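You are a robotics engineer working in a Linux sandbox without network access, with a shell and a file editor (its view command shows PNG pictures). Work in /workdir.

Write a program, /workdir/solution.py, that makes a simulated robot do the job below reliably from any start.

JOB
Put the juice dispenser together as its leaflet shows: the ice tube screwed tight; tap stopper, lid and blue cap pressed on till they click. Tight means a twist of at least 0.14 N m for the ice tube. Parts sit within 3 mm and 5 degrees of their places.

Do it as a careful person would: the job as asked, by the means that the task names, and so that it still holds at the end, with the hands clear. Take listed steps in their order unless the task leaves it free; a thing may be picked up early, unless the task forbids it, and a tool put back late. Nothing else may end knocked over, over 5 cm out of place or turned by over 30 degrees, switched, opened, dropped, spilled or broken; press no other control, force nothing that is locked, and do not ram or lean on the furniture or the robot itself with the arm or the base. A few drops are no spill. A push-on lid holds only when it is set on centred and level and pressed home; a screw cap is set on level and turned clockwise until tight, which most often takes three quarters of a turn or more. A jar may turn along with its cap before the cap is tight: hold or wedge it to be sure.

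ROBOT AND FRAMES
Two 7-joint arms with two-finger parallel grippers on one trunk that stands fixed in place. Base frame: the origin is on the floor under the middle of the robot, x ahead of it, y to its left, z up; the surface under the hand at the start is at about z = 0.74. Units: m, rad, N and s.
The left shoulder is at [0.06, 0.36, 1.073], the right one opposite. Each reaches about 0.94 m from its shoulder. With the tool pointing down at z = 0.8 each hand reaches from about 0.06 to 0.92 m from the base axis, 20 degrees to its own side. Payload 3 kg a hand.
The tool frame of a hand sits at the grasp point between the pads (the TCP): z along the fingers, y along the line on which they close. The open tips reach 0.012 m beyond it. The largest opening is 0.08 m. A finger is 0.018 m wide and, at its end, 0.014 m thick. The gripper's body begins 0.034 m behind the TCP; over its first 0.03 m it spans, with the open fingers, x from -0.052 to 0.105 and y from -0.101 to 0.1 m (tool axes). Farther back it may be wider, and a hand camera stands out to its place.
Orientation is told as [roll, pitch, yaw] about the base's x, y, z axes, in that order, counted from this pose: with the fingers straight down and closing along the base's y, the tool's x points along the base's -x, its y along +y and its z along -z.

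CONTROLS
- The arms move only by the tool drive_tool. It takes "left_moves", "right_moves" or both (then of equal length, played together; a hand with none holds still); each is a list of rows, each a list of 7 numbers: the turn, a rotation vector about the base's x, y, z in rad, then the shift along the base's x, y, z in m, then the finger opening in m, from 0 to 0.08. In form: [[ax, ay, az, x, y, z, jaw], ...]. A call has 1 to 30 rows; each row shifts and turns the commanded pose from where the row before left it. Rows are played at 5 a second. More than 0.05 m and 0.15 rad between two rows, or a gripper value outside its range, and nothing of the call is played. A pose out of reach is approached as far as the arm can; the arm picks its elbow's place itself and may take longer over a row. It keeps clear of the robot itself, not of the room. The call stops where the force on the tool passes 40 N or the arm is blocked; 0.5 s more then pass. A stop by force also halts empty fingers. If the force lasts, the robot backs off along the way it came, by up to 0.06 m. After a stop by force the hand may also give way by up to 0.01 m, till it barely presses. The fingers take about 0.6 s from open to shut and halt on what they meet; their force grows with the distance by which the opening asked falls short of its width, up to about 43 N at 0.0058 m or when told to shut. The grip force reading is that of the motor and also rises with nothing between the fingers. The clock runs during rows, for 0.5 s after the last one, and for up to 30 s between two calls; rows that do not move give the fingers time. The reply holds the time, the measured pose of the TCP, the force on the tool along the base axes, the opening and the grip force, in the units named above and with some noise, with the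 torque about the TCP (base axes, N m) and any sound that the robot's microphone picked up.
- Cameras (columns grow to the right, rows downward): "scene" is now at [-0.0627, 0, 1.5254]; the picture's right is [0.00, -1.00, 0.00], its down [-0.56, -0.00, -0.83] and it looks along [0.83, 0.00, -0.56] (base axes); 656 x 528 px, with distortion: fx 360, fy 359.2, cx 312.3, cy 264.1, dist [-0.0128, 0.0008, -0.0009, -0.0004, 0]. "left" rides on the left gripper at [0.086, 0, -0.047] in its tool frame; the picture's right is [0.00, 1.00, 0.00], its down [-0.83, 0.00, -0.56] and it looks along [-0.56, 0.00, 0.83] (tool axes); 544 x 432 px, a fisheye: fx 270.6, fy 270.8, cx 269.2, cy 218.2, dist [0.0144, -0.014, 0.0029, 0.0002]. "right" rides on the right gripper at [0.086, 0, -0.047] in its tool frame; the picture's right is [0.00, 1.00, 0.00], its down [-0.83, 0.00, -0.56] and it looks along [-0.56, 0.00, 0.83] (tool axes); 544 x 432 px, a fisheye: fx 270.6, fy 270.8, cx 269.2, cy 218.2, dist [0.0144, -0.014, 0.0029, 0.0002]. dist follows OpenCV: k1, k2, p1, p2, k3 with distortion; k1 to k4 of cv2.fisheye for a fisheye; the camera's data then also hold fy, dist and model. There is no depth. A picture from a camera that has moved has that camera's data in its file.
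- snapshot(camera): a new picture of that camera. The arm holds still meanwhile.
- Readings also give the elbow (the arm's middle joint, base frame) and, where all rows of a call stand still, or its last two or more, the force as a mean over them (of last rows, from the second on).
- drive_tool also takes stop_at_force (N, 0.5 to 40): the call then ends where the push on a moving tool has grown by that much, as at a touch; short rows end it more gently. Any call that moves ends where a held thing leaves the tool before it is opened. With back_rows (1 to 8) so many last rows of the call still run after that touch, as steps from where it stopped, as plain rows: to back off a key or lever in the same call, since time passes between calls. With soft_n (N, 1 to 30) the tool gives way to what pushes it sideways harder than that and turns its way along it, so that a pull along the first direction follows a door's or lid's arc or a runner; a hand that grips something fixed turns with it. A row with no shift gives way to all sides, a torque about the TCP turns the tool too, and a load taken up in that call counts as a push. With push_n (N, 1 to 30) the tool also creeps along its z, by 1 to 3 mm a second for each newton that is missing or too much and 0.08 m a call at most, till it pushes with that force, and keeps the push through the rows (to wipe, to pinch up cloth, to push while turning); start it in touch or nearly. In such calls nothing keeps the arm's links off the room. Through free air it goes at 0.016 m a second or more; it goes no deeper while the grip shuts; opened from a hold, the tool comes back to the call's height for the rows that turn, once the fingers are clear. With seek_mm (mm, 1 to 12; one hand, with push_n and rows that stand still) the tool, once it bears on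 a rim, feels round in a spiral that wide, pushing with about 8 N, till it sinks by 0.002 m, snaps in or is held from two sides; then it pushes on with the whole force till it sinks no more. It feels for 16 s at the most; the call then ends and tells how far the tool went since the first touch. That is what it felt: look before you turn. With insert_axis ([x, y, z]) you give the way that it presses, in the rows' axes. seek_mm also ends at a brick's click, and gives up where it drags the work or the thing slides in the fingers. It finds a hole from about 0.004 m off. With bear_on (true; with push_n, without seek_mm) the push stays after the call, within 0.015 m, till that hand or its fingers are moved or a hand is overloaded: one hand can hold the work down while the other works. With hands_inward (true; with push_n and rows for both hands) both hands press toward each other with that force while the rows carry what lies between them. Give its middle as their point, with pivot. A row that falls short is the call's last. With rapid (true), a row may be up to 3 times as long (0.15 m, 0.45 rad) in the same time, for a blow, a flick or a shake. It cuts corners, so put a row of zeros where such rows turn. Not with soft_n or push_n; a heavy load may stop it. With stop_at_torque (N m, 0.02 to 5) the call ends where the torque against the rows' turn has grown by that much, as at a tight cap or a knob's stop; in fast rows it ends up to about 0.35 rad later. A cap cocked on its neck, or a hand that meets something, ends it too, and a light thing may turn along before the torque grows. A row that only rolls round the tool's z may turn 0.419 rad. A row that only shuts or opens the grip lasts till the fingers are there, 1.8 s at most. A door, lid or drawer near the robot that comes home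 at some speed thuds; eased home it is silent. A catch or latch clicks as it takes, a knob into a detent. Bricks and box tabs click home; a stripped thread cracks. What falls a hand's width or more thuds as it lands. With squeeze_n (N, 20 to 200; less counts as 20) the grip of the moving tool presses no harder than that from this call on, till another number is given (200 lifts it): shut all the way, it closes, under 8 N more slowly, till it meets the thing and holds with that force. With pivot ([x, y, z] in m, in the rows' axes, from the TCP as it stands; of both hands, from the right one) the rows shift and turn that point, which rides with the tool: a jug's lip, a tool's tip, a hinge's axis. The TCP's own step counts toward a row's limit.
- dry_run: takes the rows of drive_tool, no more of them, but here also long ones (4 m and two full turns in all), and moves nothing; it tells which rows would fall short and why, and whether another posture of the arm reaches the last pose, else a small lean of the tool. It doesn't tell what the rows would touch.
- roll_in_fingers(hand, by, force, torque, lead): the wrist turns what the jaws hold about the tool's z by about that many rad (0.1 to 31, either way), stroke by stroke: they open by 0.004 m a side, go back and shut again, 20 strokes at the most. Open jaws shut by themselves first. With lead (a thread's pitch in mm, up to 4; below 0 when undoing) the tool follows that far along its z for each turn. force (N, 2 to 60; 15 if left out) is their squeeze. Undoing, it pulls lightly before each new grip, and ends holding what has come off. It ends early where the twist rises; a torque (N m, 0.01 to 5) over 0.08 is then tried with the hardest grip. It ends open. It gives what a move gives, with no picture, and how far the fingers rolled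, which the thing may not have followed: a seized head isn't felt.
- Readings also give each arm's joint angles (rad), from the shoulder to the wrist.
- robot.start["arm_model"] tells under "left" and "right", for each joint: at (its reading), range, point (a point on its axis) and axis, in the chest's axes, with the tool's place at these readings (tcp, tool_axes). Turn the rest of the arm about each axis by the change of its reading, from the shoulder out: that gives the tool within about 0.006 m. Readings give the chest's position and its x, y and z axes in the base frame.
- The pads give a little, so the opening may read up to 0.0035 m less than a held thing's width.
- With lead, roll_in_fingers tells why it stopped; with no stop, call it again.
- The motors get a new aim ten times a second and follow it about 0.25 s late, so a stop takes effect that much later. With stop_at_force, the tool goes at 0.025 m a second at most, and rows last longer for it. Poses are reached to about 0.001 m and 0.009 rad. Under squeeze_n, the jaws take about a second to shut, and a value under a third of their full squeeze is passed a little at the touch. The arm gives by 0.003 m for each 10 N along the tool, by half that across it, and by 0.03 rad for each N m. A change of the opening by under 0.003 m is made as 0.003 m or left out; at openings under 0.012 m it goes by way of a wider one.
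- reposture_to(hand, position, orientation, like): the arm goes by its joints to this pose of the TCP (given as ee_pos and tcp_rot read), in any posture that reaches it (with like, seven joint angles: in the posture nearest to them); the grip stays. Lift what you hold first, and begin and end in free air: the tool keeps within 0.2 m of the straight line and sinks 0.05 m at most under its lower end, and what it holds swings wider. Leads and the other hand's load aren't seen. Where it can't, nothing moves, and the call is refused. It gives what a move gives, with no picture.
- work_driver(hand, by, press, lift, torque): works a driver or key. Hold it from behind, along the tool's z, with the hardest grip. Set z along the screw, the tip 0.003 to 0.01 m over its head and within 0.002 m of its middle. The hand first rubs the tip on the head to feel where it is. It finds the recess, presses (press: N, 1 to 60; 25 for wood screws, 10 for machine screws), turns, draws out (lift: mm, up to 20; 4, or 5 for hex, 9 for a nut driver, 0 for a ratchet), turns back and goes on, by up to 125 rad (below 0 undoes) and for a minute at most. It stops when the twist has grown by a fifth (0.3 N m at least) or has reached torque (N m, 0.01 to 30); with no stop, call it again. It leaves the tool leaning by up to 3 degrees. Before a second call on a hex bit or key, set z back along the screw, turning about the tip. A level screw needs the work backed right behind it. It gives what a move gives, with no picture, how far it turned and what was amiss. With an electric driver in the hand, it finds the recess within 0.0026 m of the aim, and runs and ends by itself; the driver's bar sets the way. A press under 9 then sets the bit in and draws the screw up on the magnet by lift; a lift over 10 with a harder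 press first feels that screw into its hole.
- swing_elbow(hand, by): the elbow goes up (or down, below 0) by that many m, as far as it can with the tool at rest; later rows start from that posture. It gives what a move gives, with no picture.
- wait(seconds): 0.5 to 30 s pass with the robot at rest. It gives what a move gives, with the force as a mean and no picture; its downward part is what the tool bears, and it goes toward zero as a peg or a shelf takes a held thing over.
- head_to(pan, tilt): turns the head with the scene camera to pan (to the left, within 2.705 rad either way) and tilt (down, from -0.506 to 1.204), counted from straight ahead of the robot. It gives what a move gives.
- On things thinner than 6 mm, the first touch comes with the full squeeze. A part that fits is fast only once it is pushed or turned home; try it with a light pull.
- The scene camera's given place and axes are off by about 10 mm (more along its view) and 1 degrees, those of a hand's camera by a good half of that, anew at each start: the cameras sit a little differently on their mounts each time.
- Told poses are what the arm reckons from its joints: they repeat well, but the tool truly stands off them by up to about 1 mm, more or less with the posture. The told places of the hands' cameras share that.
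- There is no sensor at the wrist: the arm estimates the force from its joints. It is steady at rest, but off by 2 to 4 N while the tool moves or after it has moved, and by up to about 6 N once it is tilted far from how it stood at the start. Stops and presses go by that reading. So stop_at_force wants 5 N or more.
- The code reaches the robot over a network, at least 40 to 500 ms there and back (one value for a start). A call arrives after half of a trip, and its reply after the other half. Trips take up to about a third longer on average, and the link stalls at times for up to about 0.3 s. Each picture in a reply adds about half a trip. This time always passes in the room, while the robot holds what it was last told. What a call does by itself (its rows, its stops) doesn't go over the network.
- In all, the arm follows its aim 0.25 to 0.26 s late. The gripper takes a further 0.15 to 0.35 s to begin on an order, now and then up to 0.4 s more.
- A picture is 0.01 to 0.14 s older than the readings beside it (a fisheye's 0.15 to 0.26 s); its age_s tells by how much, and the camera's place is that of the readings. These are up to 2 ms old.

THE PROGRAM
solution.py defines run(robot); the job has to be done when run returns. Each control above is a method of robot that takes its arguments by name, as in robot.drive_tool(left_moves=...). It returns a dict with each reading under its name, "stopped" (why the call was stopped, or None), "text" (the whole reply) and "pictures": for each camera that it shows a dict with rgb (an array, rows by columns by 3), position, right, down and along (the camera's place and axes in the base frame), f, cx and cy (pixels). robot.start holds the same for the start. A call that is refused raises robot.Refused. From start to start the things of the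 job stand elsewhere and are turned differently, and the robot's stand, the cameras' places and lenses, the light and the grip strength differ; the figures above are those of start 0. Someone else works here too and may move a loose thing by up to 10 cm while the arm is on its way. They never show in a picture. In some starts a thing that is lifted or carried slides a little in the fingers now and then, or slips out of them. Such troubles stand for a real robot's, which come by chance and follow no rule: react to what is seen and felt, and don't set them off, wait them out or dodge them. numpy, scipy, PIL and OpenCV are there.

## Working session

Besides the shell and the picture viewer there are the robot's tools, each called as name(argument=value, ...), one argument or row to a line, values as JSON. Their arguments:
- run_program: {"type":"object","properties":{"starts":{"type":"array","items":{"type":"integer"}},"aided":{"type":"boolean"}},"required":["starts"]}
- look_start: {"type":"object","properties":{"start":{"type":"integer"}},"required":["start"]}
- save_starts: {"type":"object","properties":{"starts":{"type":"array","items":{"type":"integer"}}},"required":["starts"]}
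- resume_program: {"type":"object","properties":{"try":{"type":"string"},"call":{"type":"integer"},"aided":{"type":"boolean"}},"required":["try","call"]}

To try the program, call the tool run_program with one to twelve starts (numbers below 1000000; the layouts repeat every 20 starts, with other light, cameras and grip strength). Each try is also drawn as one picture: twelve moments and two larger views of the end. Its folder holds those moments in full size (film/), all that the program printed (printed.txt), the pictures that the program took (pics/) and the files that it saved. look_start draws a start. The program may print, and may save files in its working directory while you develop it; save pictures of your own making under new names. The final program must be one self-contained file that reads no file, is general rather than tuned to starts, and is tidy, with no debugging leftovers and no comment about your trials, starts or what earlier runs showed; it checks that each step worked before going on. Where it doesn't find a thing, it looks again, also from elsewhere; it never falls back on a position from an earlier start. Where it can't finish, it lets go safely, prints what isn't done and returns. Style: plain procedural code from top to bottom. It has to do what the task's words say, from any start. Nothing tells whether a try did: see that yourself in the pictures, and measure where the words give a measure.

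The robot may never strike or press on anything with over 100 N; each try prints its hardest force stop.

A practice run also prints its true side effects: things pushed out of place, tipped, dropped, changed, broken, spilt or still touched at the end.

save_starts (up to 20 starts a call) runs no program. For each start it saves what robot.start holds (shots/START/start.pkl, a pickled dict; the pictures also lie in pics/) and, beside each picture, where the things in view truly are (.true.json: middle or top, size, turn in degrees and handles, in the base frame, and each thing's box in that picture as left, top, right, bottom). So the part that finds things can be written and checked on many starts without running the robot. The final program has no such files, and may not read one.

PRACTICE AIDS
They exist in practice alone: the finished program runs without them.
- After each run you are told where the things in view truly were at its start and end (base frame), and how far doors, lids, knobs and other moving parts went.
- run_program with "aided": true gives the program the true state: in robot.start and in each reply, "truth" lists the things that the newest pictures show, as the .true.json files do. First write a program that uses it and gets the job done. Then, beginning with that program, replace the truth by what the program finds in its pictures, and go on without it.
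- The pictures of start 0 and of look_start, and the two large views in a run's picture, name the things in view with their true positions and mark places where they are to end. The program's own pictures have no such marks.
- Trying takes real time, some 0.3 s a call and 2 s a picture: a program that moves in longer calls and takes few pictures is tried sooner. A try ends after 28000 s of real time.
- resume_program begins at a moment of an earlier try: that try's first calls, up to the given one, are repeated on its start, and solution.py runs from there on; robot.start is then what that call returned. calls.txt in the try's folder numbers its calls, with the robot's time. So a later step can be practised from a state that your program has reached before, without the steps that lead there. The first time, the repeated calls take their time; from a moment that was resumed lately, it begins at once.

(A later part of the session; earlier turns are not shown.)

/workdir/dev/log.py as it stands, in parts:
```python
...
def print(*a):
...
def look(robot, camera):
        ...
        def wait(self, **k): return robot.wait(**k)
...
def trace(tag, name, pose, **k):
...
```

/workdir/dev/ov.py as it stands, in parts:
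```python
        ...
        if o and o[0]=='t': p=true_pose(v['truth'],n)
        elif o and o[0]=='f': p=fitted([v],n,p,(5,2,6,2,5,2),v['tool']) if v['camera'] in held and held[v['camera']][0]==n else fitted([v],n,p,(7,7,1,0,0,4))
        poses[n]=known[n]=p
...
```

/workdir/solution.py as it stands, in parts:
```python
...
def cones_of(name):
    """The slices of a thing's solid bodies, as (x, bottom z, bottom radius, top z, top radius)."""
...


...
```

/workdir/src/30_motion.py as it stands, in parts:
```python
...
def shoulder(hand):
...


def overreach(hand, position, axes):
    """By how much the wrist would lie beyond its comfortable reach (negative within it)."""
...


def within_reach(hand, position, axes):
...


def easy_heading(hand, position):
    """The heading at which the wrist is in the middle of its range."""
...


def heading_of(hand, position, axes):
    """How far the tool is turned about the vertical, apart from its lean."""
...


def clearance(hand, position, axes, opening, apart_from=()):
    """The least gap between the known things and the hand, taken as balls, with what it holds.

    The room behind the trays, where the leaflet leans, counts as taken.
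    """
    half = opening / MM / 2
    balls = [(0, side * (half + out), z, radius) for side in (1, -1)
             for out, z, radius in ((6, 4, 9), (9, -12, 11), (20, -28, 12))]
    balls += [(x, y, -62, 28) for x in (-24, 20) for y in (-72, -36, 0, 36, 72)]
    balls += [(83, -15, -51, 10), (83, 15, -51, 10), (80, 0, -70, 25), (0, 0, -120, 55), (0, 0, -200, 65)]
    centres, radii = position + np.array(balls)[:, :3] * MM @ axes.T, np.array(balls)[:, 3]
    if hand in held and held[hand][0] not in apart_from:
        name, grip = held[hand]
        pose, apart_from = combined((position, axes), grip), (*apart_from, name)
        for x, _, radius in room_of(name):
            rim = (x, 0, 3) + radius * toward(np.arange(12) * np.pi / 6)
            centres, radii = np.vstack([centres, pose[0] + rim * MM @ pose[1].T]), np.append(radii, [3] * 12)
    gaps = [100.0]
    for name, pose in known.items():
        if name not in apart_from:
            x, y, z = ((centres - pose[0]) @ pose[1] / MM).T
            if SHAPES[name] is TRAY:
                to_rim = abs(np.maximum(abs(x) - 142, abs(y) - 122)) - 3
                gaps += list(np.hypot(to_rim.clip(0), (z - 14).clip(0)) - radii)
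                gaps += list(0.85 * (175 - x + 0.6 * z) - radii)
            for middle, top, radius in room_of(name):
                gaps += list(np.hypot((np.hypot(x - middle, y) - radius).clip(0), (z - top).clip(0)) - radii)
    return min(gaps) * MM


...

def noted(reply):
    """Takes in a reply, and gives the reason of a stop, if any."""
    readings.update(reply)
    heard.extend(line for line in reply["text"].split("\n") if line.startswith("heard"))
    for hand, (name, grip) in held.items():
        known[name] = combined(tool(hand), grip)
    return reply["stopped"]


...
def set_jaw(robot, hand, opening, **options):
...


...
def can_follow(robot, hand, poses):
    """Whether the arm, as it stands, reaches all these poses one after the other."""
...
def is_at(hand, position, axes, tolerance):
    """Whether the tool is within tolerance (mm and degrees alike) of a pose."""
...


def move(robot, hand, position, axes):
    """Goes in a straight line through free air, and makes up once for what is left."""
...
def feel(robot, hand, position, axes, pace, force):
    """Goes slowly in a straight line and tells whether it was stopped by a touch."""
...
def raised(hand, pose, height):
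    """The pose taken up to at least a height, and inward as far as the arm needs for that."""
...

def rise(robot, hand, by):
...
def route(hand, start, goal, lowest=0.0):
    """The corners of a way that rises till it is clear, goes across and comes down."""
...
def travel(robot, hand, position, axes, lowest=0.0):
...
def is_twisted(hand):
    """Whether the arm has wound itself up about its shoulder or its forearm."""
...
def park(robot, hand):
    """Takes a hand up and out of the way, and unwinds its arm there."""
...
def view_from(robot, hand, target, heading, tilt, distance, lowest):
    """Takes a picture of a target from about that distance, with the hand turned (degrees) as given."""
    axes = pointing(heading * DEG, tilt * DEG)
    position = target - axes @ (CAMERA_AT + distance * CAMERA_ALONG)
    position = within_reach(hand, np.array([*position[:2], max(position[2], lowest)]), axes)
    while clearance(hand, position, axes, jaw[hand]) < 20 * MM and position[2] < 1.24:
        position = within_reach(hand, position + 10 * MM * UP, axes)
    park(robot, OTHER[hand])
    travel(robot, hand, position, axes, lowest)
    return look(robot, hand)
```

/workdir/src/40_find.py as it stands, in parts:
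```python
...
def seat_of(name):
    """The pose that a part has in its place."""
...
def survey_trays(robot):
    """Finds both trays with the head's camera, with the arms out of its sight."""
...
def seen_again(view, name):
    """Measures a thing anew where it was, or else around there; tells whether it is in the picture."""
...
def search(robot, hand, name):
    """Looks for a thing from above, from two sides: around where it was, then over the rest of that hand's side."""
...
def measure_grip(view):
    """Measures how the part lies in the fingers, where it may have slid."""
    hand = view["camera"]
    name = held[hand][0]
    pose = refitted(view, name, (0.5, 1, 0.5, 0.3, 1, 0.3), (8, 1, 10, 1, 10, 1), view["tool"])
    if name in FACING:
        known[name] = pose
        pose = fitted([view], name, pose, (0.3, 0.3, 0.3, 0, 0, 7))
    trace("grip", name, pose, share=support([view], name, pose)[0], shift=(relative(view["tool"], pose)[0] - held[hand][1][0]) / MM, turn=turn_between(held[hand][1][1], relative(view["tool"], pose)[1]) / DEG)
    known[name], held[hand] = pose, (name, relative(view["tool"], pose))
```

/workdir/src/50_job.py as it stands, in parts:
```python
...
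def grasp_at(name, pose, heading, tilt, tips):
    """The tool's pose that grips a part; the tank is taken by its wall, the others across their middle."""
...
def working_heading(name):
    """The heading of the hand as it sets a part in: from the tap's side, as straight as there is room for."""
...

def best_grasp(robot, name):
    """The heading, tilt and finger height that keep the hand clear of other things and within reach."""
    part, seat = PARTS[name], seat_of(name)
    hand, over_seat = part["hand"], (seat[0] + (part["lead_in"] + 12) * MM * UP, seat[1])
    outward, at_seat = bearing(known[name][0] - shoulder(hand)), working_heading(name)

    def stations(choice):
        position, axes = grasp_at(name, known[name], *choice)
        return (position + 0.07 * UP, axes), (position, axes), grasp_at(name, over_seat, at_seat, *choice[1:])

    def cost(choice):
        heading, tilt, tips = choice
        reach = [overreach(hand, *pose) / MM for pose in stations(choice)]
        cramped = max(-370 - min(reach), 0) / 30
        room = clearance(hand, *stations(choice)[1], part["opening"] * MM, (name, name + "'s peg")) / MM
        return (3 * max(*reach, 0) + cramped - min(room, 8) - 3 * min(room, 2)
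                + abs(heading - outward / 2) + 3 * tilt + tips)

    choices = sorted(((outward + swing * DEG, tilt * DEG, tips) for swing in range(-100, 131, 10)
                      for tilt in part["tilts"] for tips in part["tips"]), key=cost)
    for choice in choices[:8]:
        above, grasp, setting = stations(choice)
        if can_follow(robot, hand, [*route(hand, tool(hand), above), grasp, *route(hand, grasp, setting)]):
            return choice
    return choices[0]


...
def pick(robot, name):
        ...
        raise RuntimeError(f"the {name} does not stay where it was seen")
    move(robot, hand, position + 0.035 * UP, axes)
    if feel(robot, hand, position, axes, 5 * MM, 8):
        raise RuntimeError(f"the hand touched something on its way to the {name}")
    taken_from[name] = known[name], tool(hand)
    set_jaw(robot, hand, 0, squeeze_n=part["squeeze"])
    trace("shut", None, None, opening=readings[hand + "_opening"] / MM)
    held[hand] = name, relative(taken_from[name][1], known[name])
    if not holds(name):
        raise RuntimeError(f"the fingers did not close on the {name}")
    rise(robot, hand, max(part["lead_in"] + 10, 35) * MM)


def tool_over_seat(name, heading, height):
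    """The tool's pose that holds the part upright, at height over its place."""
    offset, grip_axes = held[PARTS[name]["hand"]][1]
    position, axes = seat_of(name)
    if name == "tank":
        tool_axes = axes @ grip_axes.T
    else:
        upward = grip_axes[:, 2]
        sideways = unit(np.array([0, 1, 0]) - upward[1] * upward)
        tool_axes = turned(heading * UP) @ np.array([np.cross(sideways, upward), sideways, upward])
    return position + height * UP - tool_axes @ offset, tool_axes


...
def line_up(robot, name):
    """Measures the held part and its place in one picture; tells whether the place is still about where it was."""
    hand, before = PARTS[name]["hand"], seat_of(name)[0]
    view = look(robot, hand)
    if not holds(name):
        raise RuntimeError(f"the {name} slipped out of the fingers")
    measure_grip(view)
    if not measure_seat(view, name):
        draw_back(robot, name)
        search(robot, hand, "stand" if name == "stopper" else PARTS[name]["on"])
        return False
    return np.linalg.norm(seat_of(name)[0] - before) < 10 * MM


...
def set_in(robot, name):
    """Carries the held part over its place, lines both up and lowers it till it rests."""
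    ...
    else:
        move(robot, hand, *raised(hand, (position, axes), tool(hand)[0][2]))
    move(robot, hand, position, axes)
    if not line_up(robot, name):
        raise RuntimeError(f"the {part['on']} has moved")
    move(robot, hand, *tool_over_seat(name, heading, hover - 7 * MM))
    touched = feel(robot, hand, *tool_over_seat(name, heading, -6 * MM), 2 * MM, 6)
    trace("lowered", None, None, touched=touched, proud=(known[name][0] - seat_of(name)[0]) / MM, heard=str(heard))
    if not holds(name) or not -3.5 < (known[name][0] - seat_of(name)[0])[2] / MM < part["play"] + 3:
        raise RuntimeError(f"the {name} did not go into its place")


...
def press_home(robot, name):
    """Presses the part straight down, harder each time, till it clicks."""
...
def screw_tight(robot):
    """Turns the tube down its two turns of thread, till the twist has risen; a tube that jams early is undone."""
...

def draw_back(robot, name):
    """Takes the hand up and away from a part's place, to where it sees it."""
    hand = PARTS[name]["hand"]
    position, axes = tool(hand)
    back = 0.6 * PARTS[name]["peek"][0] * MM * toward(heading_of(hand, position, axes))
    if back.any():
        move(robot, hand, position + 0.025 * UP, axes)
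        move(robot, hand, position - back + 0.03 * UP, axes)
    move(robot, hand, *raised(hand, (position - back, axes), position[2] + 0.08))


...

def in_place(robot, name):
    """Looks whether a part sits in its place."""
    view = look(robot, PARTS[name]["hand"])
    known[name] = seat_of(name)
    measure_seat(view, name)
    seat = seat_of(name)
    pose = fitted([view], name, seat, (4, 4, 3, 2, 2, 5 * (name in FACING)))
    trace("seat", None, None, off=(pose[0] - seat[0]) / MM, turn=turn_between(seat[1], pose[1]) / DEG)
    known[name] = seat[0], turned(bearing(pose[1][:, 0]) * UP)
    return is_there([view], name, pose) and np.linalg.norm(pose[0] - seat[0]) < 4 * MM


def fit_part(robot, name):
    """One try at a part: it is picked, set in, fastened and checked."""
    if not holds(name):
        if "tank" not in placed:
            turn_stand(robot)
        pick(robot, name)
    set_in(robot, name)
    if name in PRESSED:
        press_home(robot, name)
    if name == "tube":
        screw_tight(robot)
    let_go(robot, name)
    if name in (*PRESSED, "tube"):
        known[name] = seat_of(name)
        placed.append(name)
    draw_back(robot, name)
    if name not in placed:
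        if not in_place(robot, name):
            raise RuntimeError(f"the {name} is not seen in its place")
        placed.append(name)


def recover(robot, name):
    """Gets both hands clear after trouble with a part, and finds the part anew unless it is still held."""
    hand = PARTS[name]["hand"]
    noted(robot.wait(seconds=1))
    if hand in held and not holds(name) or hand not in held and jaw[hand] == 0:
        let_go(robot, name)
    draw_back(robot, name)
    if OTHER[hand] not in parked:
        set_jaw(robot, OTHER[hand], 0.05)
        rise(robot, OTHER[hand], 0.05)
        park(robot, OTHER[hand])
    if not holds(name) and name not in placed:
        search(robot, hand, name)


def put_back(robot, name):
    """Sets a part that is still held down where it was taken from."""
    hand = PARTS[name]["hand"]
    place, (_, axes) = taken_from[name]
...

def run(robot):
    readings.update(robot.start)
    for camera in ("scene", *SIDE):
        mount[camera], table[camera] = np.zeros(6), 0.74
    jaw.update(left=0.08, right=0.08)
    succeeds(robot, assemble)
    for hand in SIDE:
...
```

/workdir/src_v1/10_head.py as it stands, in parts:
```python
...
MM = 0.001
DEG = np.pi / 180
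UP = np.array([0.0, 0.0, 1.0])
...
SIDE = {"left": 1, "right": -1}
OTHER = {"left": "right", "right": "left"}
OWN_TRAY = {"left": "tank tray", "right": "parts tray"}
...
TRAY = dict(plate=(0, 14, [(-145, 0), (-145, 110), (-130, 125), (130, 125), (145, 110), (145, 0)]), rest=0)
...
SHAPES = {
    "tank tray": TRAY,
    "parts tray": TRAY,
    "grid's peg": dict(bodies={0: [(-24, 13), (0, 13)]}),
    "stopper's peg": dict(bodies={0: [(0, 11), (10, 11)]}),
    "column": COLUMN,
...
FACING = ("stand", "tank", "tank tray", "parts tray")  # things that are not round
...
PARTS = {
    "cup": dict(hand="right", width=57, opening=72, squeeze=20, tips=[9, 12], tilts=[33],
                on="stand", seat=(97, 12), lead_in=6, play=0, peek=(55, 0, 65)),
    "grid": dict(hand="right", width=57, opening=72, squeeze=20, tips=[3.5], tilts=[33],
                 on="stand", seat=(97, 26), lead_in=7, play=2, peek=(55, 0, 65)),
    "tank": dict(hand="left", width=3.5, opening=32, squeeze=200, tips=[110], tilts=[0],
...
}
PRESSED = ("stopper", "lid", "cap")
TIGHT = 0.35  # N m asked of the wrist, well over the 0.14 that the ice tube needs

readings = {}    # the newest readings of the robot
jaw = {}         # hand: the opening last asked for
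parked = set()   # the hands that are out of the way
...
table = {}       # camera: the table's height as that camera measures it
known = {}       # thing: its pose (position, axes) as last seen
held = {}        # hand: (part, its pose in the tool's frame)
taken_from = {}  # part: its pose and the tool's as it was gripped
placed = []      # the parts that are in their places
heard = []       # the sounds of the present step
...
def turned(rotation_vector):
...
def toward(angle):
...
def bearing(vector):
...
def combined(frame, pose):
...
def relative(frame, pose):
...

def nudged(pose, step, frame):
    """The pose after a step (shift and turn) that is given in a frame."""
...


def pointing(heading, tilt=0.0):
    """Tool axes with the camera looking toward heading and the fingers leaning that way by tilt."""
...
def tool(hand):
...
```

View /tmp/a.png

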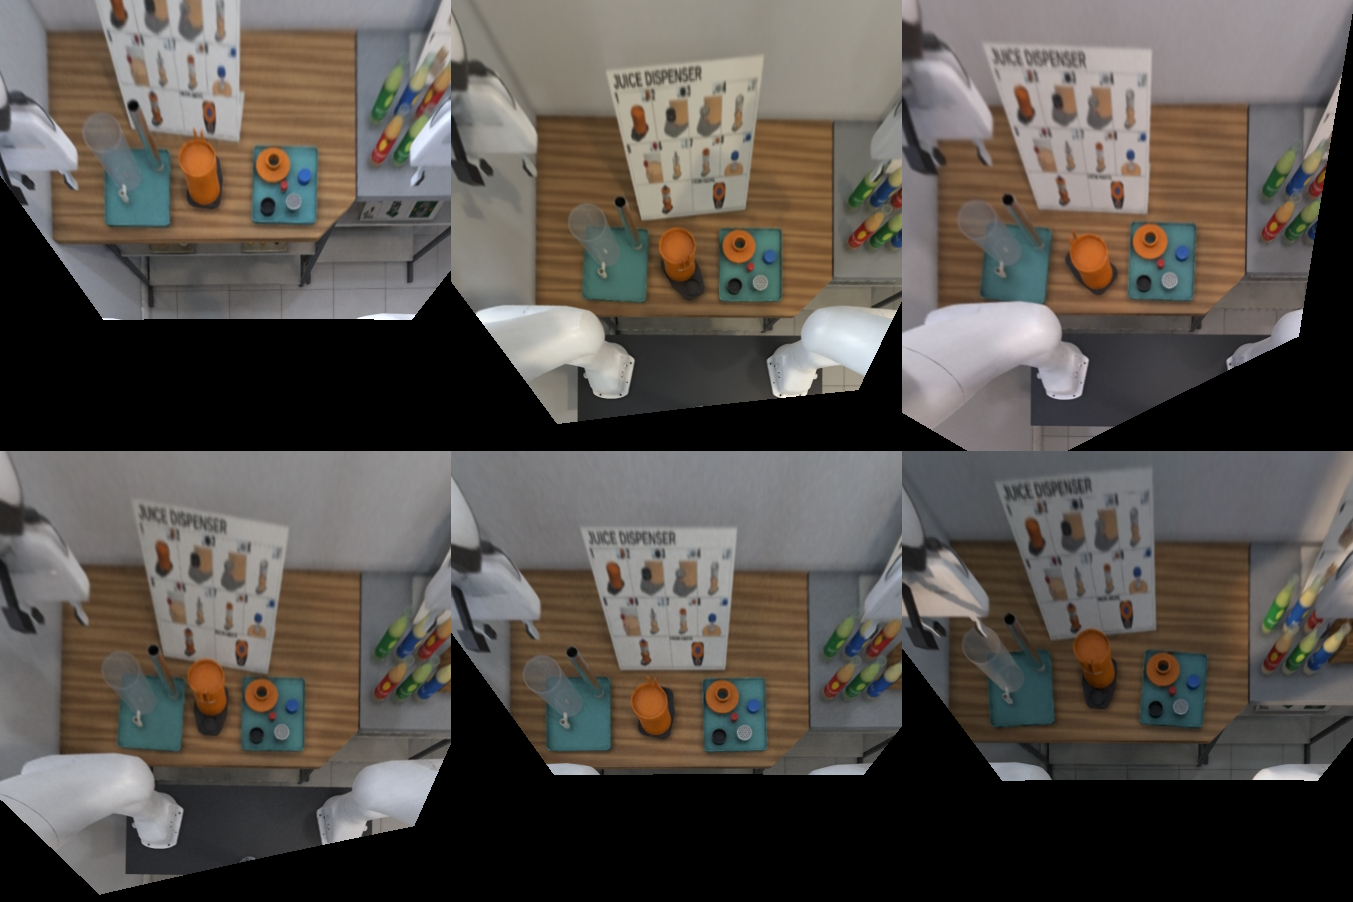

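```bash
cd /workdir && cat > dev/sub.py <<'EOF'
def sub(p, *pairs):
    s=open(p).read()
    for a,b in pairs:
        assert s.count(a)==1,(p,a,s.count(a))
        s=s.replace(a,b)
    open(p,'w').write(s)
def between(p, a, b, new):
    s=open(p).read(); i=s.index(a); j=s.index(b,i) if b else len(s)
    open(p,'w').write(s[:i]+new+s[j:])
EOF
python3 - <<'EOF'
exec(open('dev/sub.py').read())
sub('src/10_head.py',
('''PRESSED = (''','''# How a part can be taken that does not stand as it was laid out: (radius, height, width, least lean, most lean),
# with the lean of the fingers counted from the part's axis, so that 180 is from its underside.
SPARE_GRIPS = {"cup": (0, 10, 57, 110, 180), "grid": (0, 9, 57, 140, 180), "tank": (59.7, 122, 3.5, 0, 50),
               "stopper": (0, 3, 13.5, 100, 180), "tube": (0, 144, 39.5, 0, 90), "lid": (57, 4, 2.5, 160, 180),
               "cap": (0, 9, 49, 110, 180)}
PRESSED = ('''),
('''held = {}        # hand: (part, its pose in the tool's frame)
taken_from = {}  # part: its pose and the tool's as it was gripped
''','''home = {}        # part: its pose on its tray
held = {}        # hand: its part's name, pose in the tool's frame and width, and the tries left with this grip
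'''),
('''def nudged(''','''def inverse(pose):
    return -pose[0] @ pose[1], pose[1].T


def lean_of(pose):
    return np.arccos(np.clip(pose[1][2, 2], -1, 1))


def nudged('''))

between('src/30_motion.py','def clearance(','def noted(','''def hand_balls(position, axes, opening):
    """Centres and radii (mm) of balls that together fill a hand."""
    half = opening / MM / 2
    balls = [(0, side * (half + out), z, radius) for side in (1, -1)
             for out, z, radius in ((6, 4, 9), (9, -12, 11), (20, -28, 12))]
    balls += [(x, y, -62, 28) for x in (-24, 20) for y in (-72, -36, 0, 36, 72)]
    balls += [(83, -15, -51, 10), (83, 15, -51, 10), (80, 0, -70, 25), (0, 0, -120, 55), (0, 0, -200, 65)]
    return position + np.array(balls)[:, :3] * MM @ axes.T, np.array(balls)[:, 3]


def room_of(name):
    """Cylinders (x, bottom z, top z, radius) that hold a thing."""
    return ([(x, bottom, top, max(low, high)) for x, bottom, low, top, high in cones_of(name)]
            + [(x, 0, top, radius) for x, top, radius in SHAPES[name].get("bulk", [])])


def clearance(hand, position, axes, opening, apart_from=()):
    """The least gap between the known things and the hand with what it holds.

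    The room behind the trays, where the leaflet leans, and the wall's side of the table count as taken.
    """
    centres, radii = hand_balls(position, axes, opening)
    if hand in held and held[hand]["name"] not in apart_from:
        name = held[hand]["name"]
        pose, apart_from = combined((position, axes), held[hand]["pose"]), (*apart_from, name)
        rims = np.vstack([(x, 0, z) + radius * toward(np.arange(12) * np.pi / 6)
                          for x, bottom, top, radius in room_of(name) for z in np.arange(bottom + 3, top + 3, 40)])
        centres, radii = np.vstack([centres, pose[0] + rims * MM @ pose[1].T]), np.append(radii, [3] * len(rims))
    gaps = [100.0]
    for name, pose in known.items():
        if name not in apart_from:
            x, y, z = ((centres - pose[0]) @ pose[1] / MM).T
            if SHAPES[name] is TRAY:
                to_rim = abs(np.maximum(abs(x) - 142, abs(y) - 122)) - 3
                gaps += list(np.hypot(to_rim.clip(0), (z - 14).clip(0)) - radii)
                gaps += list(0.85 * (175 - x + 0.6 * z) - radii)
            if name == "tank tray":
                gaps += list((pose[0][1] + TO_WALL - centres[:, 1]) / MM - radii)
            for middle, bottom, top, radius in room_of(name):
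                beyond = np.maximum(z - top, bottom - z).clip(0)
                gaps += list(np.hypot((np.hypot(x - middle, y) - radius).clip(0), beyond) - radii)
    return min(gaps) * MM


def floor_under(hand, points):
    """The height of the table, or of a tray's floor, under some points."""
    on_trays = [(abs((points - known[tray][0]) @ known[tray][1])[..., :2] < (0.145, 0.125)).all(-1)
                for tray in OWN_TRAY.values()]
    return table[hand] + 4 * MM * np.any(on_trays, axis=0)


def over_floor(hand, position, axes, opening):
    """How high the lowest corner of the fingertips or of the gripper's body is over the floor under it."""
    half = opening / MM / 2
    corners = [(x, side * y, z) for side in (1, -1) for x, y, z in (
        (-9, half + 12, 12), (9, half + 12, 12), (-52, 100, -34), (52, 100, -34), (105, 25, -34), (105, 25, -90))]
    corners = position + np.array(corners) * MM @ axes.T
    return (corners[:, 2] - floor_under(hand, corners)).min()


def awkwardness(hand, name, pose, opening):
    """How ill a pose of the tool at a part suits the arm and the room around; over 10 it is hardly possible."""
    reach, floor = overreach(hand, *pose) / MM, over_floor(hand, *pose, opening) / MM
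    room = clearance(hand, *pose, opening, (name, name + "'s peg")) / MM
    swing = heading_of(hand, *pose) - easy_heading(hand, pose[0])
    return (3 * max(reach, 0) + max(-370 - reach, 0) / 30 + max(8 - room, 0) / 2 + 3 * max(2 - room, 0)
            + 5 * max(-floor, 0) + swing ** 2 / 2 + 2 * np.arccos(-pose[1][2, 2].clip(-1, 1)))


''')
sub('src/10_head.py',('''TIGHT = 0.35''','''TO_WALL = 0.28  # from the middle of the tank's tray
MEETING = np.array([0.48, 0.0, 1.15])  # where the hands pass a part to each other
TIGHT = 0.35'''))
sub('src/30_motion.py',
('''    for hand, (name, grip) in held.items():
        known[name] = combined(tool(hand), grip)
''','''    for hand, grip in held.items():
        known[grip["name"]] = combined(tool(hand), grip["pose"])
'''),
('''    position = within_reach(hand, np.array([*position[:2], max(position[2], lowest)]), axes)
''','''    leftmost = known["tank tray"][0][1] + TO_WALL - 0.15
    position = within_reach(hand, np.array([position[0], min(position[1], leftmost), max(position[2], lowest)]), axes)
'''))
sub('src/40_find.py',
('    name = held[hand][0]\n','    name = held[hand]["name"]\n'),
('held[hand][1][0]','held[hand]["pose"][0]'),('held[hand][1][1]','held[hand]["pose"][1]'),
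('known[name], held[hand] = pose, (name, relative(view["tool"], pose))','known[name], held[hand]["pose"] = pose, relative(view["tool"], pose)'))

between('src/50_job.py','def best_grasp(','def tool_over_seat(','''def usual_grip(robot, name):
    """The tool's pose in the part's frame from which it can be set in, clear of other things and within reach.

    Gives None where the part lies too badly for that.
    """
    part, seat = PARTS[name], seat_of(name)
    hand, opening = part["hand"], part["opening"] * MM
    over_seat = seat[0] + (part["lead_in"] + 12) * MM * UP, seat[1]
    outward, at_seat = bearing(known[name][0] - shoulder(hand)), working_heading(name)

    def stations(choice):
        position, axes = grasp_at(name, known[name], *choice)
        return (position + 0.07 * UP, axes), (position, axes), grasp_at(name, over_seat, at_seat, *choice[1:])

    def room(choice):
        grasp = stations(choice)[1]
        floor = over_floor(hand, *grasp, opening) / MM
        return clearance(hand, *grasp, opening, (name, name + "'s peg")) / MM + 2 * min(floor, 0)

    def cost(choice):
        heading, tilt, tips = choice
        reach, gap = [overreach(hand, *pose) / MM for pose in stations(choice)], room(choice)
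        cramped = max(-370 - min(reach), 0) / 30
        return (3 * max(*reach, 0) + cramped - min(gap, 8) - 3 * min(gap, 2)
                + abs(heading - outward / 2) + 3 * tilt + tips)

    choices = sorted(((outward + swing * DEG, tilt * DEG, tips) for swing in range(-100, 131, 10)
                      for tilt in part["tilts"] for tips in part["tips"]), key=cost)
    if lean_of(known[name]) > 40 * DEG or name == "tank" and room(choices[0]) < 5:
        return None
    for choice in choices[:8] + choices[:1]:
        above, grasp, setting = stations(choice)
        if can_follow(robot, hand, [*route(hand, tool(hand), above), grasp, *route(hand, grasp, setting)]):
            break
    trace("grasp", None, None, how=np.array(choice) / [DEG, DEG, 1], room=room(choice), reach=overreach(hand, *grasp) / MM)
    return relative(known[name], grasp)


def poses_at_home(hand, name, grip, opening):
    """The tool's poses that stand a part on its place on the tray, as (awkwardness, pose), the best first."""
    turns = range(-40, 41, 10) if name in FACING else range(0, 360, 10)
    poses = [combined((home[name][0], turned(turn * DEG * UP) @ home[name][1]), grip) for turn in turns]
    return sorted(((awkwardness(hand, name, pose, opening), pose) for pose in poses), key=lambda each: each[0])


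def spare_grip(robot, name):
    """The hand, and the tool's pose in the part's frame, that best take a part which has fallen over."""
    radius, height, width, least, most = SPARE_GRIPS[name]
    opening, own, axis = (width + 16) * MM, PARTS[name]["hand"], known[name][1][:, 2]
    level = bearing(np.cross(axis, UP) @ known[name][1])
    choices = []
    for around in level + np.arange(0, 360, 15) * DEG:
        for lean in np.outer(np.arange(least, most + 1, 5), (DEG, -DEG)).flat:
            for heading in (around - np.pi / 2, around + np.pi / 2)[:2 if radius else 1]:
                grip = (radius * toward(around) + height * UP) * MM, pointing(heading, lean)
                position, axes = combined(known[name], grip)
                for hand in (SIDE if least else [own]) if axes[2, 2] < -0.6 else ():
                    short = min(max(MM - over_floor(hand, position, axes, opening), 0) / -axes[2, 2], 12 * MM)
                    pose = position - short * axes[:, 2], axes
                    cost = awkwardness(hand, name, pose, opening) + 0.3 * short / MM + 3 * (hand == own)
                    choices.append((cost + 8 * abs(axes[2, 1]) * (not radius), hand, pose))
    choices = sorted(choices, key=lambda choice: choice[0])[:30]
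    if not least:
        choices.sort(key=lambda choice: choice[0] + poses_at_home(
            own, name, relative(known[name], choice[2]), opening)[0][0])
    for cost, hand, (position, axes) in choices[:10]:
        before = position - 0.07 * axes[:, 2], axes
        park(robot, OTHER[hand])
        trace("spare", hand, None, cost=cost, at=position / MM, z=axes[:, 2] * 10, floor=over_floor(hand, position, axes, opening) / MM, room=clearance(hand, position, axes, opening, (name, name + "'s peg")) / MM)
        if cost < 40 and can_follow(robot, hand, [*route(hand, tool(hand), before), (position, axes)]):
            return hand, relative(known[name], (position, axes))
    raise RuntimeError(f"the {name} lies where no hand can take it")


def holds(hand):
    return hand in held and abs(readings[hand + "_opening"] / MM - held[hand]["width"]) < 2


def close_on(robot, hand, name, grip, width, tries):
    """Feels its way over the last stretch to a part and grips it; the fingertips may touch down just before."""
    position, axes = combined(known[name], grip)
    if feel(robot, hand, position, axes, 5 * MM, 8):
        if not is_at(hand, position, axes, 3):
            raise RuntimeError(f"the hand touched something on its way to the {name}")
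        move(robot, hand, tool(hand)[0] - 1.5 * MM * axes[:, 2], axes)
    pose = relative(tool(hand), known[name])
    set_jaw(robot, hand, 0, squeeze_n=PARTS[name]["squeeze"])
    trace("shut", None, None, opening=readings[hand + "_opening"] / MM)
    if abs(readings[hand + "_opening"] / MM - width) > min(2.5, width / 2):
        raise RuntimeError(f"the fingers did not close on the {name}")
    held[hand] = dict(name=name, pose=pose, width=readings[hand + "_opening"] / MM, tries=tries)


def pick(robot, name):
    """Goes near a part, measures it from there and, unless it has moved, grips it and lifts it."""
    part = PARTS[name]
    if "tank" not in placed:
        turn_stand(robot)
    hand, width, opening, way_out, tries = part["hand"], part["width"], part["opening"], UP, 2
    park(robot, OTHER[hand])
    if is_twisted(hand):
        park(robot, hand)
    grip = usual_grip(robot, name)
    if grip is None:
        hand, grip = spare_grip(robot, name)
        width, opening, way_out, tries = SPARE_GRIPS[name][2], SPARE_GRIPS[name][2] + 16, -grip[1][:, 2], 0

    def before(distance):
        return combined(known[name], (grip[0] + distance * way_out, grip[1]))

    jaw[hand] = opening * MM
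    travel(robot, hand, *before(0.07))
    if not seen_again(look(robot, hand), name):
        search(robot, hand, name)
    elif is_at(hand, *before(0.07), 8):
        move(robot, hand, *before(0.035))
        close_on(robot, hand, name, grip, width, tries)
        rise(robot, hand, max(part["lead_in"] + 10, 35) * MM)


def pass_over(robot, name):
    """Turns a part over: the hand that holds its underside gives it to the other one, high over the table."""
    part, giver = PARTS[name], next(iter(held))
    taker, opening = OTHER[giver], part["opening"] * MM
    park(robot, taker)
    measure_grip(look(robot, giver))
    balls, radii = hand_balls(*inverse(held[giver]["pose"]), readings[giver + "_opening"])

    def gap(grip):
        centres, sizes = hand_balls(*grip, opening)
        return (np.linalg.norm(centres[:, None] - balls, axis=-1) / MM - sizes[:, None] - radii).min()

    def both_tools(pose):
        return {giver: combined(pose, inverse(held[giver]["pose"])), taker: combined(pose, grip)}

    grip = max((grasp_at(name, (np.zeros(3), np.eye(3)), heading * DEG, part["tilts"][-1] * DEG, part["tips"][0])
                for heading in range(0, 360, 15)), key=gap)
    poses = [(MEETING, turned([-SIDE[taker] * lean * DEG, 0, 0]) @ turned(roll * DEG * UP))
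             for lean in (60, 75, 90, 105) for roll in range(0, 360, 20)]
    poses.sort(key=lambda pose: sum(awkwardness(hand, name, goal, opening) + 3 * goal[1][2, 2].clip(-0.5)
                                    for hand, goal in both_tools(pose).items()))
    for pose in poses[:8]:
        goals, away = both_tools(pose), pose[1][:, 2]
        before = goals[taker][0] + 0.08 * away, goals[taker][1]
        if (can_follow(robot, giver, route(giver, tool(giver), goals[giver], MEETING[2] - 0.05))
                and can_follow(robot, taker, [before, goals[taker]])):
            break
    trace("meeting", None, None, gap=gap(grip), giver=goals[giver][1][:, 2] * 10, taker=goals[taker][1][:, 2] * 10)
    travel(robot, giver, *goals[giver], MEETING[2] - 0.05)
    measure_grip(look(robot, giver))
    jaw[taker] = opening
    for distance in (0.08, 0.03):
        move(robot, taker, *combined(known[name], (grip[0] + distance * UP, grip[1])))
    close_on(robot, taker, name, grip, part["width"], 2 * (taker == part["hand"]))
    let_go(robot, giver)
    move(robot, giver, tool(giver)[0] - 0.07 * away, tool(giver)[1])
    park(robot, giver)


def set_down(robot, name):
    """Stands the held part on its place on the tray, to take it anew from there."""
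    hand = next(iter(held))
    opening = (held[hand]["width"] + 16) * MM
    for height in (0.05, 0.015):
        position, axes = poses_at_home(hand, name, inverse(held[hand]["pose"]), opening)[0][1]
        if height > 0.03:
            travel(robot, hand, position + height * UP, axes, position[2] + height)
            measure_grip(look(robot, hand))
        else:
            move(robot, hand, position + height * UP, axes)
    feel(robot, hand, position - 4 * MM * UP, axes, 2 * MM, 6)
    trace("set down", name, known[name], proud=(known[name][0] - home[name][0]) / MM)
    let_go(robot, hand)
    known[name] = home[name][0], turned(bearing(known[name][1][:, 0]) * UP)
    move(robot, hand, *raised(hand, (position - 0.05 * axes[:, 2], axes), position[2] + 0.04))
    rise(robot, hand, 0.03)


''')
sub('src/50_job.py',
('held[PARTS[name]["hand"]][1]','held[PARTS[name]["hand"]]["pose"]'),
('''    if not holds(name):
        raise RuntimeError(f"the {name} slipped out''','''    if not holds(hand):
        raise RuntimeError(f"the {name} slipped out'''),
('    if not holds(name) or not -3.5','    if not holds(hand) or not -3.5'),
('''        draw_back(robot, name)
        search(robot, hand, "stand" if''','''        draw_back(robot, hand)
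        search(robot, hand, "stand" if'''))
between('src/50_job.py','def draw_back(','def in_place(','''def draw_back(robot, hand):
    """Takes a hand up and away from its work; one that leans also goes back, from under what is over it."""
    position, axes = tool(hand)
    back = -0.06 * axes[:, 2] * [1, 1, 0]
    if np.linalg.norm(back) > 0.02:
        move(robot, hand, position + 0.025 * UP, axes)
        move(robot, hand, position + back + 0.03 * UP, axes)
    move(robot, hand, *raised(hand, (position + back, axes), min(position[2] + 0.08, 1.25)))


def let_go(robot, hand):
    held.pop(hand, None)
    set_jaw(robot, hand, min(max(readings[hand + "_opening"] + 16 * MM, 32 * MM), 0.08))


''')
between('src/50_job.py','def fit_part(','def run(','''def fit_part(robot, name):
    """Sets the held part in, fastens it and checks it."""
    hand = PARTS[name]["hand"]
    held[hand]["tries"] -= 1
    set_in(robot, name)
    if name in PRESSED:
        press_home(robot, name)
    if name == "tube":
        screw_tight(robot)
    let_go(robot, hand)
    if name in (*PRESSED, "tube"):
        known[name] = seat_of(name)
        placed.append(name)
    draw_back(robot, hand)
    if name not in placed:
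        if not in_place(robot, name):
            raise RuntimeError(f"the {name} is not seen in its place")
        placed.append(name)


def recover(robot, name):
    """Gets both hands clear after trouble with a part, and finds the part anew unless it is still held."""
    hand = PARTS[name]["hand"]
    noted(robot.wait(seconds=1))
    for each in (hand, OTHER[hand]):
        if each not in parked:
            if not holds(each) and (each in held or jaw[each] == 0):
                let_go(robot, each)
            draw_back(robot, each)
    if not held and name not in placed:
        search(robot, hand, name)
    elif not holds(OTHER[hand]):
        park(robot, OTHER[hand])


def next_step(name):
    if not held:
        return pick
    grip = next(iter(held.values()))
    if grip["tries"]:
        return fit_part
    return pass_over if SPARE_GRIPS[name][3] and grip["pose"][1][2, 2] > 0 else set_down


def succeeds(robot, step, *arguments):
    """Does a step, and tells whether it worked."""
    try:
        step(robot, *arguments)
    except (RuntimeError, robot.Refused) as trouble:
        print("Trouble:", trouble)
        return False
    return True


def assemble(robot):
    survey_trays(robot)
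    for survey in (survey_left, survey_right):
        if not any(succeeds(robot, survey, swing) for swing in (0, 15, -15)):
            return
    home.update({name: known[name] for name in PARTS})
    for name in PARTS:
        trace("=====", name, None)
        heard.clear()
        for _ in range(20):
            if name not in placed and not succeeds(robot, next_step(name), name):
                succeeds(robot, recover, name)
        if name not in placed:
            return set_down(robot, name) if held else None


''')
EOF
cat > dev/lab2.py <<'EOF'

# ---- lab: leaves parts lying about, and takes pictures of them
def assemble(robot):
    survey_trays(robot)
    for survey in (survey_left, survey_right):
        any(succeeds(robot, survey, swing) for swing in (0, 15, -15))
    home.update({name: known[name] for name in PARTS})
    rng = np.random.default_rng(int(robot.start['left_ee_pos'][0] * 1e4))
    global turn_stand
    turn_stand = lambda robot: None
    tray = known['parts tray'][0]
    spots = {'tube': known['tube'][0] + [-0.1, 0.03, 0], 'cup': tray + [-0.06, 0.17, 0], 'lid': tray + [0.05, -0.2, 0],
             'grid': tray + [-0.08, 0.06, 0], 'cap': tray + [0.08, 0.06, 0], 'stopper': tray + [0.05, -0.05, 0]}
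    for name, spot in spots.items():
        hand = PARTS[name]['hand']
        try:
            pick(robot, name)
            if not held: pick(robot, name)
            lean = 30 if name == 'tube' else -65 if name in ('cup', 'grid', 'stopper') else 100
            axes = pointing((-90 if name == 'tube' else rng.uniform(60, 100) if lean > 0 else rng.uniform(-100, -60)) * DEG, lean * DEG)
            z = 0.89 if name == 'tube' else 0.74 + (0.10 if lean < 0 else 0.09)
            if name == 'cup': axes = pointing(180 * DEG, lean * DEG); z += 0.02
            travel(robot, hand, np.array([*spot[:2], z]), axes, 0.98)
            let_go(robot, hand)
        except RuntimeError as e:
            print('Trouble', e); held.clear()
        known.pop(name)
        succeeds(robot, rise, hand, 0.15)
        parked.discard(hand); succeeds(robot, park, hand)
    print('  ===== views')
    for hand, spot in (('right', tray + [0, 0.08, 0]), ('right', tray + [0, -0.12, 0]), ('left', known['tank tray'][0] + [0, -0.08, 0])):
        for heading, tilt in ((10, -15), (-60, -5), (-110, 5)):
            view_from(robot, hand, spot + 0.01 * UP, heading * SIDE[hand], tilt, 0.26, 0.98)
EOF
cat src/*.py dev/log.py dev/lab2.py > solution.py; python3 -m pyflakes solution.py 2>/dev/null | head; sed -i 's/held.update(v\[.held.\])/held.update(newheld(v["held"]))/' dev/ov.py dev/st.py; sed -i "s/held\[v\['camera'\]\]\[0\]==n/held[v['camera']]['name']==n/" dev/ov.py; echo "def newheld(h): return {k:(dict(name=g[0],pose=g[1]) if isinstance(g,tuple) else g) for k,g in h.items()}" >> dev/off.py
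```

```text
(no output)
```

run_program(
  starts=[3,16],
  aided=true,
)

```text
start 3: the program ran to its end; ended at 181 s after 103 calls; force stops 0; side effects: none; picture: runs/025_start3/film.png
truly, at the start (base frame, m): dispenser stand middle [0.58, 0.116, 0.808], turned -90.0 degrees; drip cup middle [0.447, -0.052, 0.754], turned -85.0 degrees; drip grid middle [0.457, -0.146, 0.773], turned -85.0 degrees; dispenser tank middle [0.552, 0.469, 0.811], turned -88.0 degrees; tap stopper middle [0.522, -0.106, 0.759], turned -85.0 degrees; ice tube middle [0.618, 0.351, 0.828], turned -88.0 degrees; dispenser lid middle [0.606, -0.055, 0.759], turned -85.0 degrees; ice tube cap middle [0.579, -0.181, 0.753], turned -85.0 degrees; dispenser parts tray middle [0.542, -0.109, 0.754], turned -85.0 degrees; dispenser tank tray middle [0.531, 0.428, 0.747], turned -88.0 degrees; dispenser leaflet middle [0.849, 0.141, 0.873], turned -81.0 degrees
truly, at the end (base frame, m): dispenser stand middle [0.58, 0.116, 0.808], turned -90.0 degrees; drip cup middle [0.531, 0.049, 0.759], turned 55.0 degrees; drip grid middle [0.44, 0.022, 0.754], turned -129.0 degrees; dispenser tank middle [0.55, 0.469, 0.811], turned -90.0 degrees; tap stopper middle [0.522, -0.106, 0.759], turned -85.0 degrees; ice tube middle [0.495, 0.393, 0.785], turned -176.0 degrees; dispenser lid middle [0.607, -0.058, 0.759], turned -82.0 degrees; ice tube cap middle [0.579, -0.181, 0.753], turned -85.0 degrees; dispenser tank tray middle [0.531, 0.427, 0.747], turned -88.0 degrees; ripe mango bottle middle [0.635, -0.51, 0.814], turned -40.0 degrees; green mango bottle middle [0.635, -0.595, 0.814], turned -15.0 degrees
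Trouble the right hand was stopped: stopped in row 5 (right hand): the held thing left the tool; the commanded pose is now the measured one
Traceback (most recent call last):
KeyError: 'lid'

start 16: the program ran to its end; ended at 176 s after 118 calls; force stops 0; side effects: jd lid is still touched; picture: runs/025_start16/film.png
truly, at the start (base frame, m): dispenser stand middle [0.498, 0.131, 0.808], turned 65.0 degrees; drip cup middle [0.407, -0.089, 0.754], turned -90.0 degrees; drip grid middle [0.409, -0.184, 0.773], turned -90.0 degrees; dispenser tank middle [0.497, 0.436, 0.811], turned -90.0 degrees; tap stopper middle [0.477, -0.149, 0.759], turned -90.0 degrees; ice tube middle [0.56, 0.316, 0.828], turned -90.0 degrees; dispenser lid middle [0.565, -0.106, 0.759], turned -90.0 degrees; ice tube cap middle [0.527, -0.229, 0.753], turned -90.0 degrees; dispenser leaflet middle [0.801, 0.078, 0.873], turned -95.0 degrees; dispenser tank tray middle [0.475, 0.397, 0.747], turned -90.0 degrees; dispenser parts tray middle [0.497, -0.154, 0.754], turned -90.0 degrees; ripe mango bottle middle [0.585, -0.56, 0.814], turned -40.0 degrees
truly, at the end (base frame, m): dispenser stand middle [0.498, 0.131, 0.808], turned 65.0 degrees; drip cup middle [0.545, 0.016, 0.75], turned 123.0 degrees; drip grid middle [0.409, -0.184, 0.773], turned -90.0 degrees; dispenser tank middle [0.496, 0.437, 0.811], turned -93.0 degrees; tap stopper middle [0.477, -0.149, 0.759], turned -90.0 degrees; ice tube middle [0.44, 0.364, 0.784], turned -173.0 degrees; dispenser lid middle [0.467, -0.366, 1.09], turned -60.0 degrees; ice tube cap middle [0.527, -0.229, 0.753], turned -90.0 degrees; dispenser tank tray middle [0.475, 0.396, 0.747], turned -90.0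 degrees; ripe mango bottle middle [0.585, -0.56, 0.814], turned -40.0 degrees; dispenser parts tray middle [0.497, -0.154, 0.754], turned -90.0 degrees; green mango bottle middle [0.585, -0.645, 0.814], turned -15.0 degrees
rouble: the right hand fell short of its aim
Trouble the right hand fell short of its aim
Trouble: the right hand fell short of its aim
Trouble: the right hand fell short of its aim
Trouble the right hand fell short of its aim
Trouble: the right hand fell short of its aim
Trouble: the right hand fell short of its aim
Trouble the right hand fell short of its aim
Trouble: the right hand fell short of its aim
Trouble: the right hand fell short of its aim
Trouble: the right hand fell short of its aim
Trouble: the right hand fell short of its aim
Not done: cup, grid, tank, stopper, tube, lid, cap.
```

```bash
cd /workdir && grep -h "END\|Trouble\|<call" runs/025_start3/trace.txt | cut -c1-200 | head -20; grep -h "END\|<call" runs/025_start16/trace.txt | cut -c1-220 | sed -n '1,6p;$p'; tail -4 runs/025_start16/moves.txt | cut -c1-200; grep -n "" runs/025_start16/moves.txt | sed -n '38,52p' | cut -c1-200
```

```text
    <call 86 drive_tool t=148.9: heard: thud | stopped in row 5 (right hand): the held thing left the tool; the commanded pose is now the measured one>
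Trouble the right hand was stopped: stopped in row 5 (right hand): the held thing left the tool; the commanded pose is now the measured one
  END dispenser stand (580.0 116.0 808.0) yaw -90.0 tilt 0 [0.74, 0.877]
  END drip cup (531.0 49.0 759.0) yaw 55.0 tilt 19 [0.737, 0.78]
  END drip grid (440.0 22.0 754.0) yaw -129.0 tilt 23 [0.733, 0.775]
  END dispenser tank (550.0 469.0 811.0) yaw -90.0 tilt 0 [0.744, 0.879]
  END tap stopper (522.0 -106.0 759.0) yaw -85.0 tilt 0 [0.744, 0.775]
  END ice tube (495.0 393.0 785.0) yaw -176.0 tilt 75 [0.737, 0.832]
  END dispenser lid (607.0 -58.0 759.0) yaw -82.0 tilt 0 [0.744, 0.774]
  END ice tube cap (579.0 -181.0 753.0) yaw -85.0 tilt 0 [0.744, 0.762]
    <call 70 drive_tool t=120.8: heard: thud>
    <call 91 drive_tool t=150.8: right hand out of reach, approached as far as the arm can: row 18 (row 18: joint 2, 5, 6 at its end (1 is at the shoulder); short by 0.012 m and 0.07 rad)>
    <call 92 drive_tool t=151.7: right hand out of reach, approached as far as the arm can: row 1 (row 1: joint 2, 5, 6 at its end (1 is at the shoulder); short by 0.011 m and 0.087 rad)>
    <call 94 drive_tool t=156.4: right hand out of reach, approached as far as the arm can: row 13 (row 13: joint 1, 6, 7 at its end (1 is at the shoulder); short by 0.008 m and 0.105 rad)>
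    <call 95 drive_tool t=157.2: right hand out of reach, approached as far as the arm can: row 1 (row 1: joint 1, 6, 7 at its end (1 is at the shoulder); short by 0.007 m and 0.087 rad)>
    <call 96 drive_tool t=158.1: right hand out of reach, approached as far as the arm can: row 1 (row 1: joint 1, 6, 7 at its end (1 is at the shoulder); short by 0.007 m and 0.087 rad)>
  END ice tube cap (527.0 -229.0 753.0) yaw -90.0 tilt 0 [0.744, 0.762]
114 drive r t=173.5 (464.2 -367.3 1111.4) rot(-0.2 -42.4 24.6) open 55.0 grip 44 F(-2.2 -2.3 -2.5) M[ 0.3  -0.43  0.13] q[-2.87  0.38  2.6   2.37 -2.62 -0.57  2.06] {}
115 drive r t=174.3 (465.5 -366.6 1110.6) rot(0.6 -42.2 24.0) open 55.0 grip 44 F(-1.6 -2.2 -1.9) M[ 0.29 -0.21  0.17] q[-2.86  0.36  2.6   2.37 -2.62 -0.58  2.06] {}
116 drive r t=175.1 (465.4 -366.6 1110.6) rot(0.6 -42.2 24.0) open 55.0 grip 44 F(-1.4 -2.6 -1.8) M[ 0.3  -0.17  0.19] q[-2.86  0.36  2.6   2.37 -2.62 -0.58  2.06] {}
117 drive r t=176.0 (465.5 -367.4 1109.4) rot(0.7 -42.2 24.0) open 55.0 grip 44 F(-1.5 -1.7 -2.1) M[ 0.34 -0.27  0.18] q[-2.86  0.36  2.59  2.37 -2.62 -0.57  2.05] {}
38:66 drive r t=108.4 (406.8 -89.1 980.8) rot(-0.1 -32.5 -32.1) open 57.1 grip 17 F(-2.1 -3.4 0.6) M[0.18 0.08 0.09] q[-0.36 -0.56  1.21  2.65 -0.07  0.59  1.44] {}
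39:67 drive r t=115.0 (427.7 -14.3 980.0) rot(0.3 37.1 119.3) open 57.1 grip 17 F(-1.9 -3.6 1.7) M[0.22 0.24 0.03] q[ 0.32  0.19  0.65  2.13 -0.71  1.29 -0.74] {}
40:68 drive r t=118.1 (436.7 15.0 979.9) rot(-0.2 64.9 179.4) open 57.1 grip 17 F(-2.6 -5.0 0.3) M[ 0.16 -0.14  0.31] q[ 0.34  0.03  0.63  2.48 -1.78  0.89 -0.7 ] {}
41:69 drive r t=119.5 (436.8 16.7 859.9) rot(0.7 65.0 -179.1) open 57.1 grip 17 F(-2.1 -6.2 0.4) M[ 0.45 -0.1   0.43] q[ 0.38  0.41  0.61  2.42 -2.03  1.14 -0.49] {}
42:70 drive r t=120.8 (436.8 16.4 859.8) rot(0.7 64.9 -179.2) open 73.2 grip 0 F(-2.1 -6.2 0.6) M[ 0.38 -0.06  0.45] q[ 0.38  0.41  0.61  2.42 -2.03  1.14 -0.49] {}
43:71 drive r t=122.2 (436.9 16.1 1010.5) rot(0.8 64.8 -179.1) open 73.2 grip 0 F(-2.8 -4.9 0.9) M[0.15 0.05 0.32] q[ 0.31 -0.06  0.65  2.48 -1.71  0.82 -0.79] {}
44:72 drive r t=128.8 (404.0 -343.6 1090.9) rot(0.0 5.8 16.3) open 73.2 grip 0 F(-1.8 -1.8 -1.3) M[ 0.08  0.   -0.08] q[-0.1  -0.6   0.14  2.57  0.06  1.27 -0.29] {}
45:73 drive r t=130.1 (400.9 -380.0 1099.6) rot(0.2 0.1 -0.3) open 73.2 grip 0 F(-0.7 0.3 -0.9) M[-0.12  0.22 -0.15] q[-0.19 -0.68  0.12  2.62  0.08  1.2  -0.13] {}
46:83 drive r t=135.9 (563.6 -106.3 849.7) rot(-0.4 -32.1 -3.0) open 73.2 grip 0 F(-3.4 -2.1 -0.2) M[ 0.05 -0.1   0.06] q[-0.23  0.47  0.67  2.26 -1.69  0.48  1.93] {}
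47:86 drive r t=138.3 (565.9 -106.0 814.1) rot(0.2 -32.1 -3.8) open 73.2 grip 0 F(-2.2 -3.3 0.1) M[ 0.27 -0.1   0.18] q[-0.2   0.57  0.63  2.22 -1.82  0.51  2.03] {}
48:87 drive r t=141.3 (565.8 -105.6 777.8) rot(0.2 -32.0 -3.3) open 73.2 grip 0 F(-1.4 -2.3 0.4) M[0.13 0.01 0.24] q[-0.23  0.7   0.67  2.17 -1.94  0.58  2.08] {'stop_at_force': 8}
49:88 drive r t=143.4 (565.9 -105.6 777.8) rot(0.3 -32.0 -3.3) open 55.0 grip 44 F(-1.3 -2.1 0.5) M[0.18 0.02 0.25] q[-0.23  0.7   0.67  2.17 -1.94  0.57  2.08] {'squeeze_n': 200}
50:89 drive r t=144.4 (565.6 -105.8 834.9) rot(0.2 -32.0 -3.3) open 55.0 grip 44 F(-1.5 -2.5 -3.0) M[ 0.52 -0.22  0.16] q[-0.28  0.54  0.72  2.24 -1.76  0.52  1.96] {}
51:90 drive r t=146.2 (565.9 -106.0 979.8) rot(0.2 -32.0 -3.3) open 55.0 grip 44 F(-1.5 -3.0 -0.8) M[0.26 0.04 0.08] q[-0.46  0.1   0.91  2.36 -1.04  0.38  1.4 ] {}
52:91 drive r t=150.8 (548.4 -343.1 980.3) rot(178.7 -83.0 -121.3) open 55.0 grip 44 F(-0.2 -0.6 -2.9) M[ 0.6  -0.35 -0.43] q[-1.57  1.72  1.27  2.04 -2.85 -0.57  0.99] {}
```

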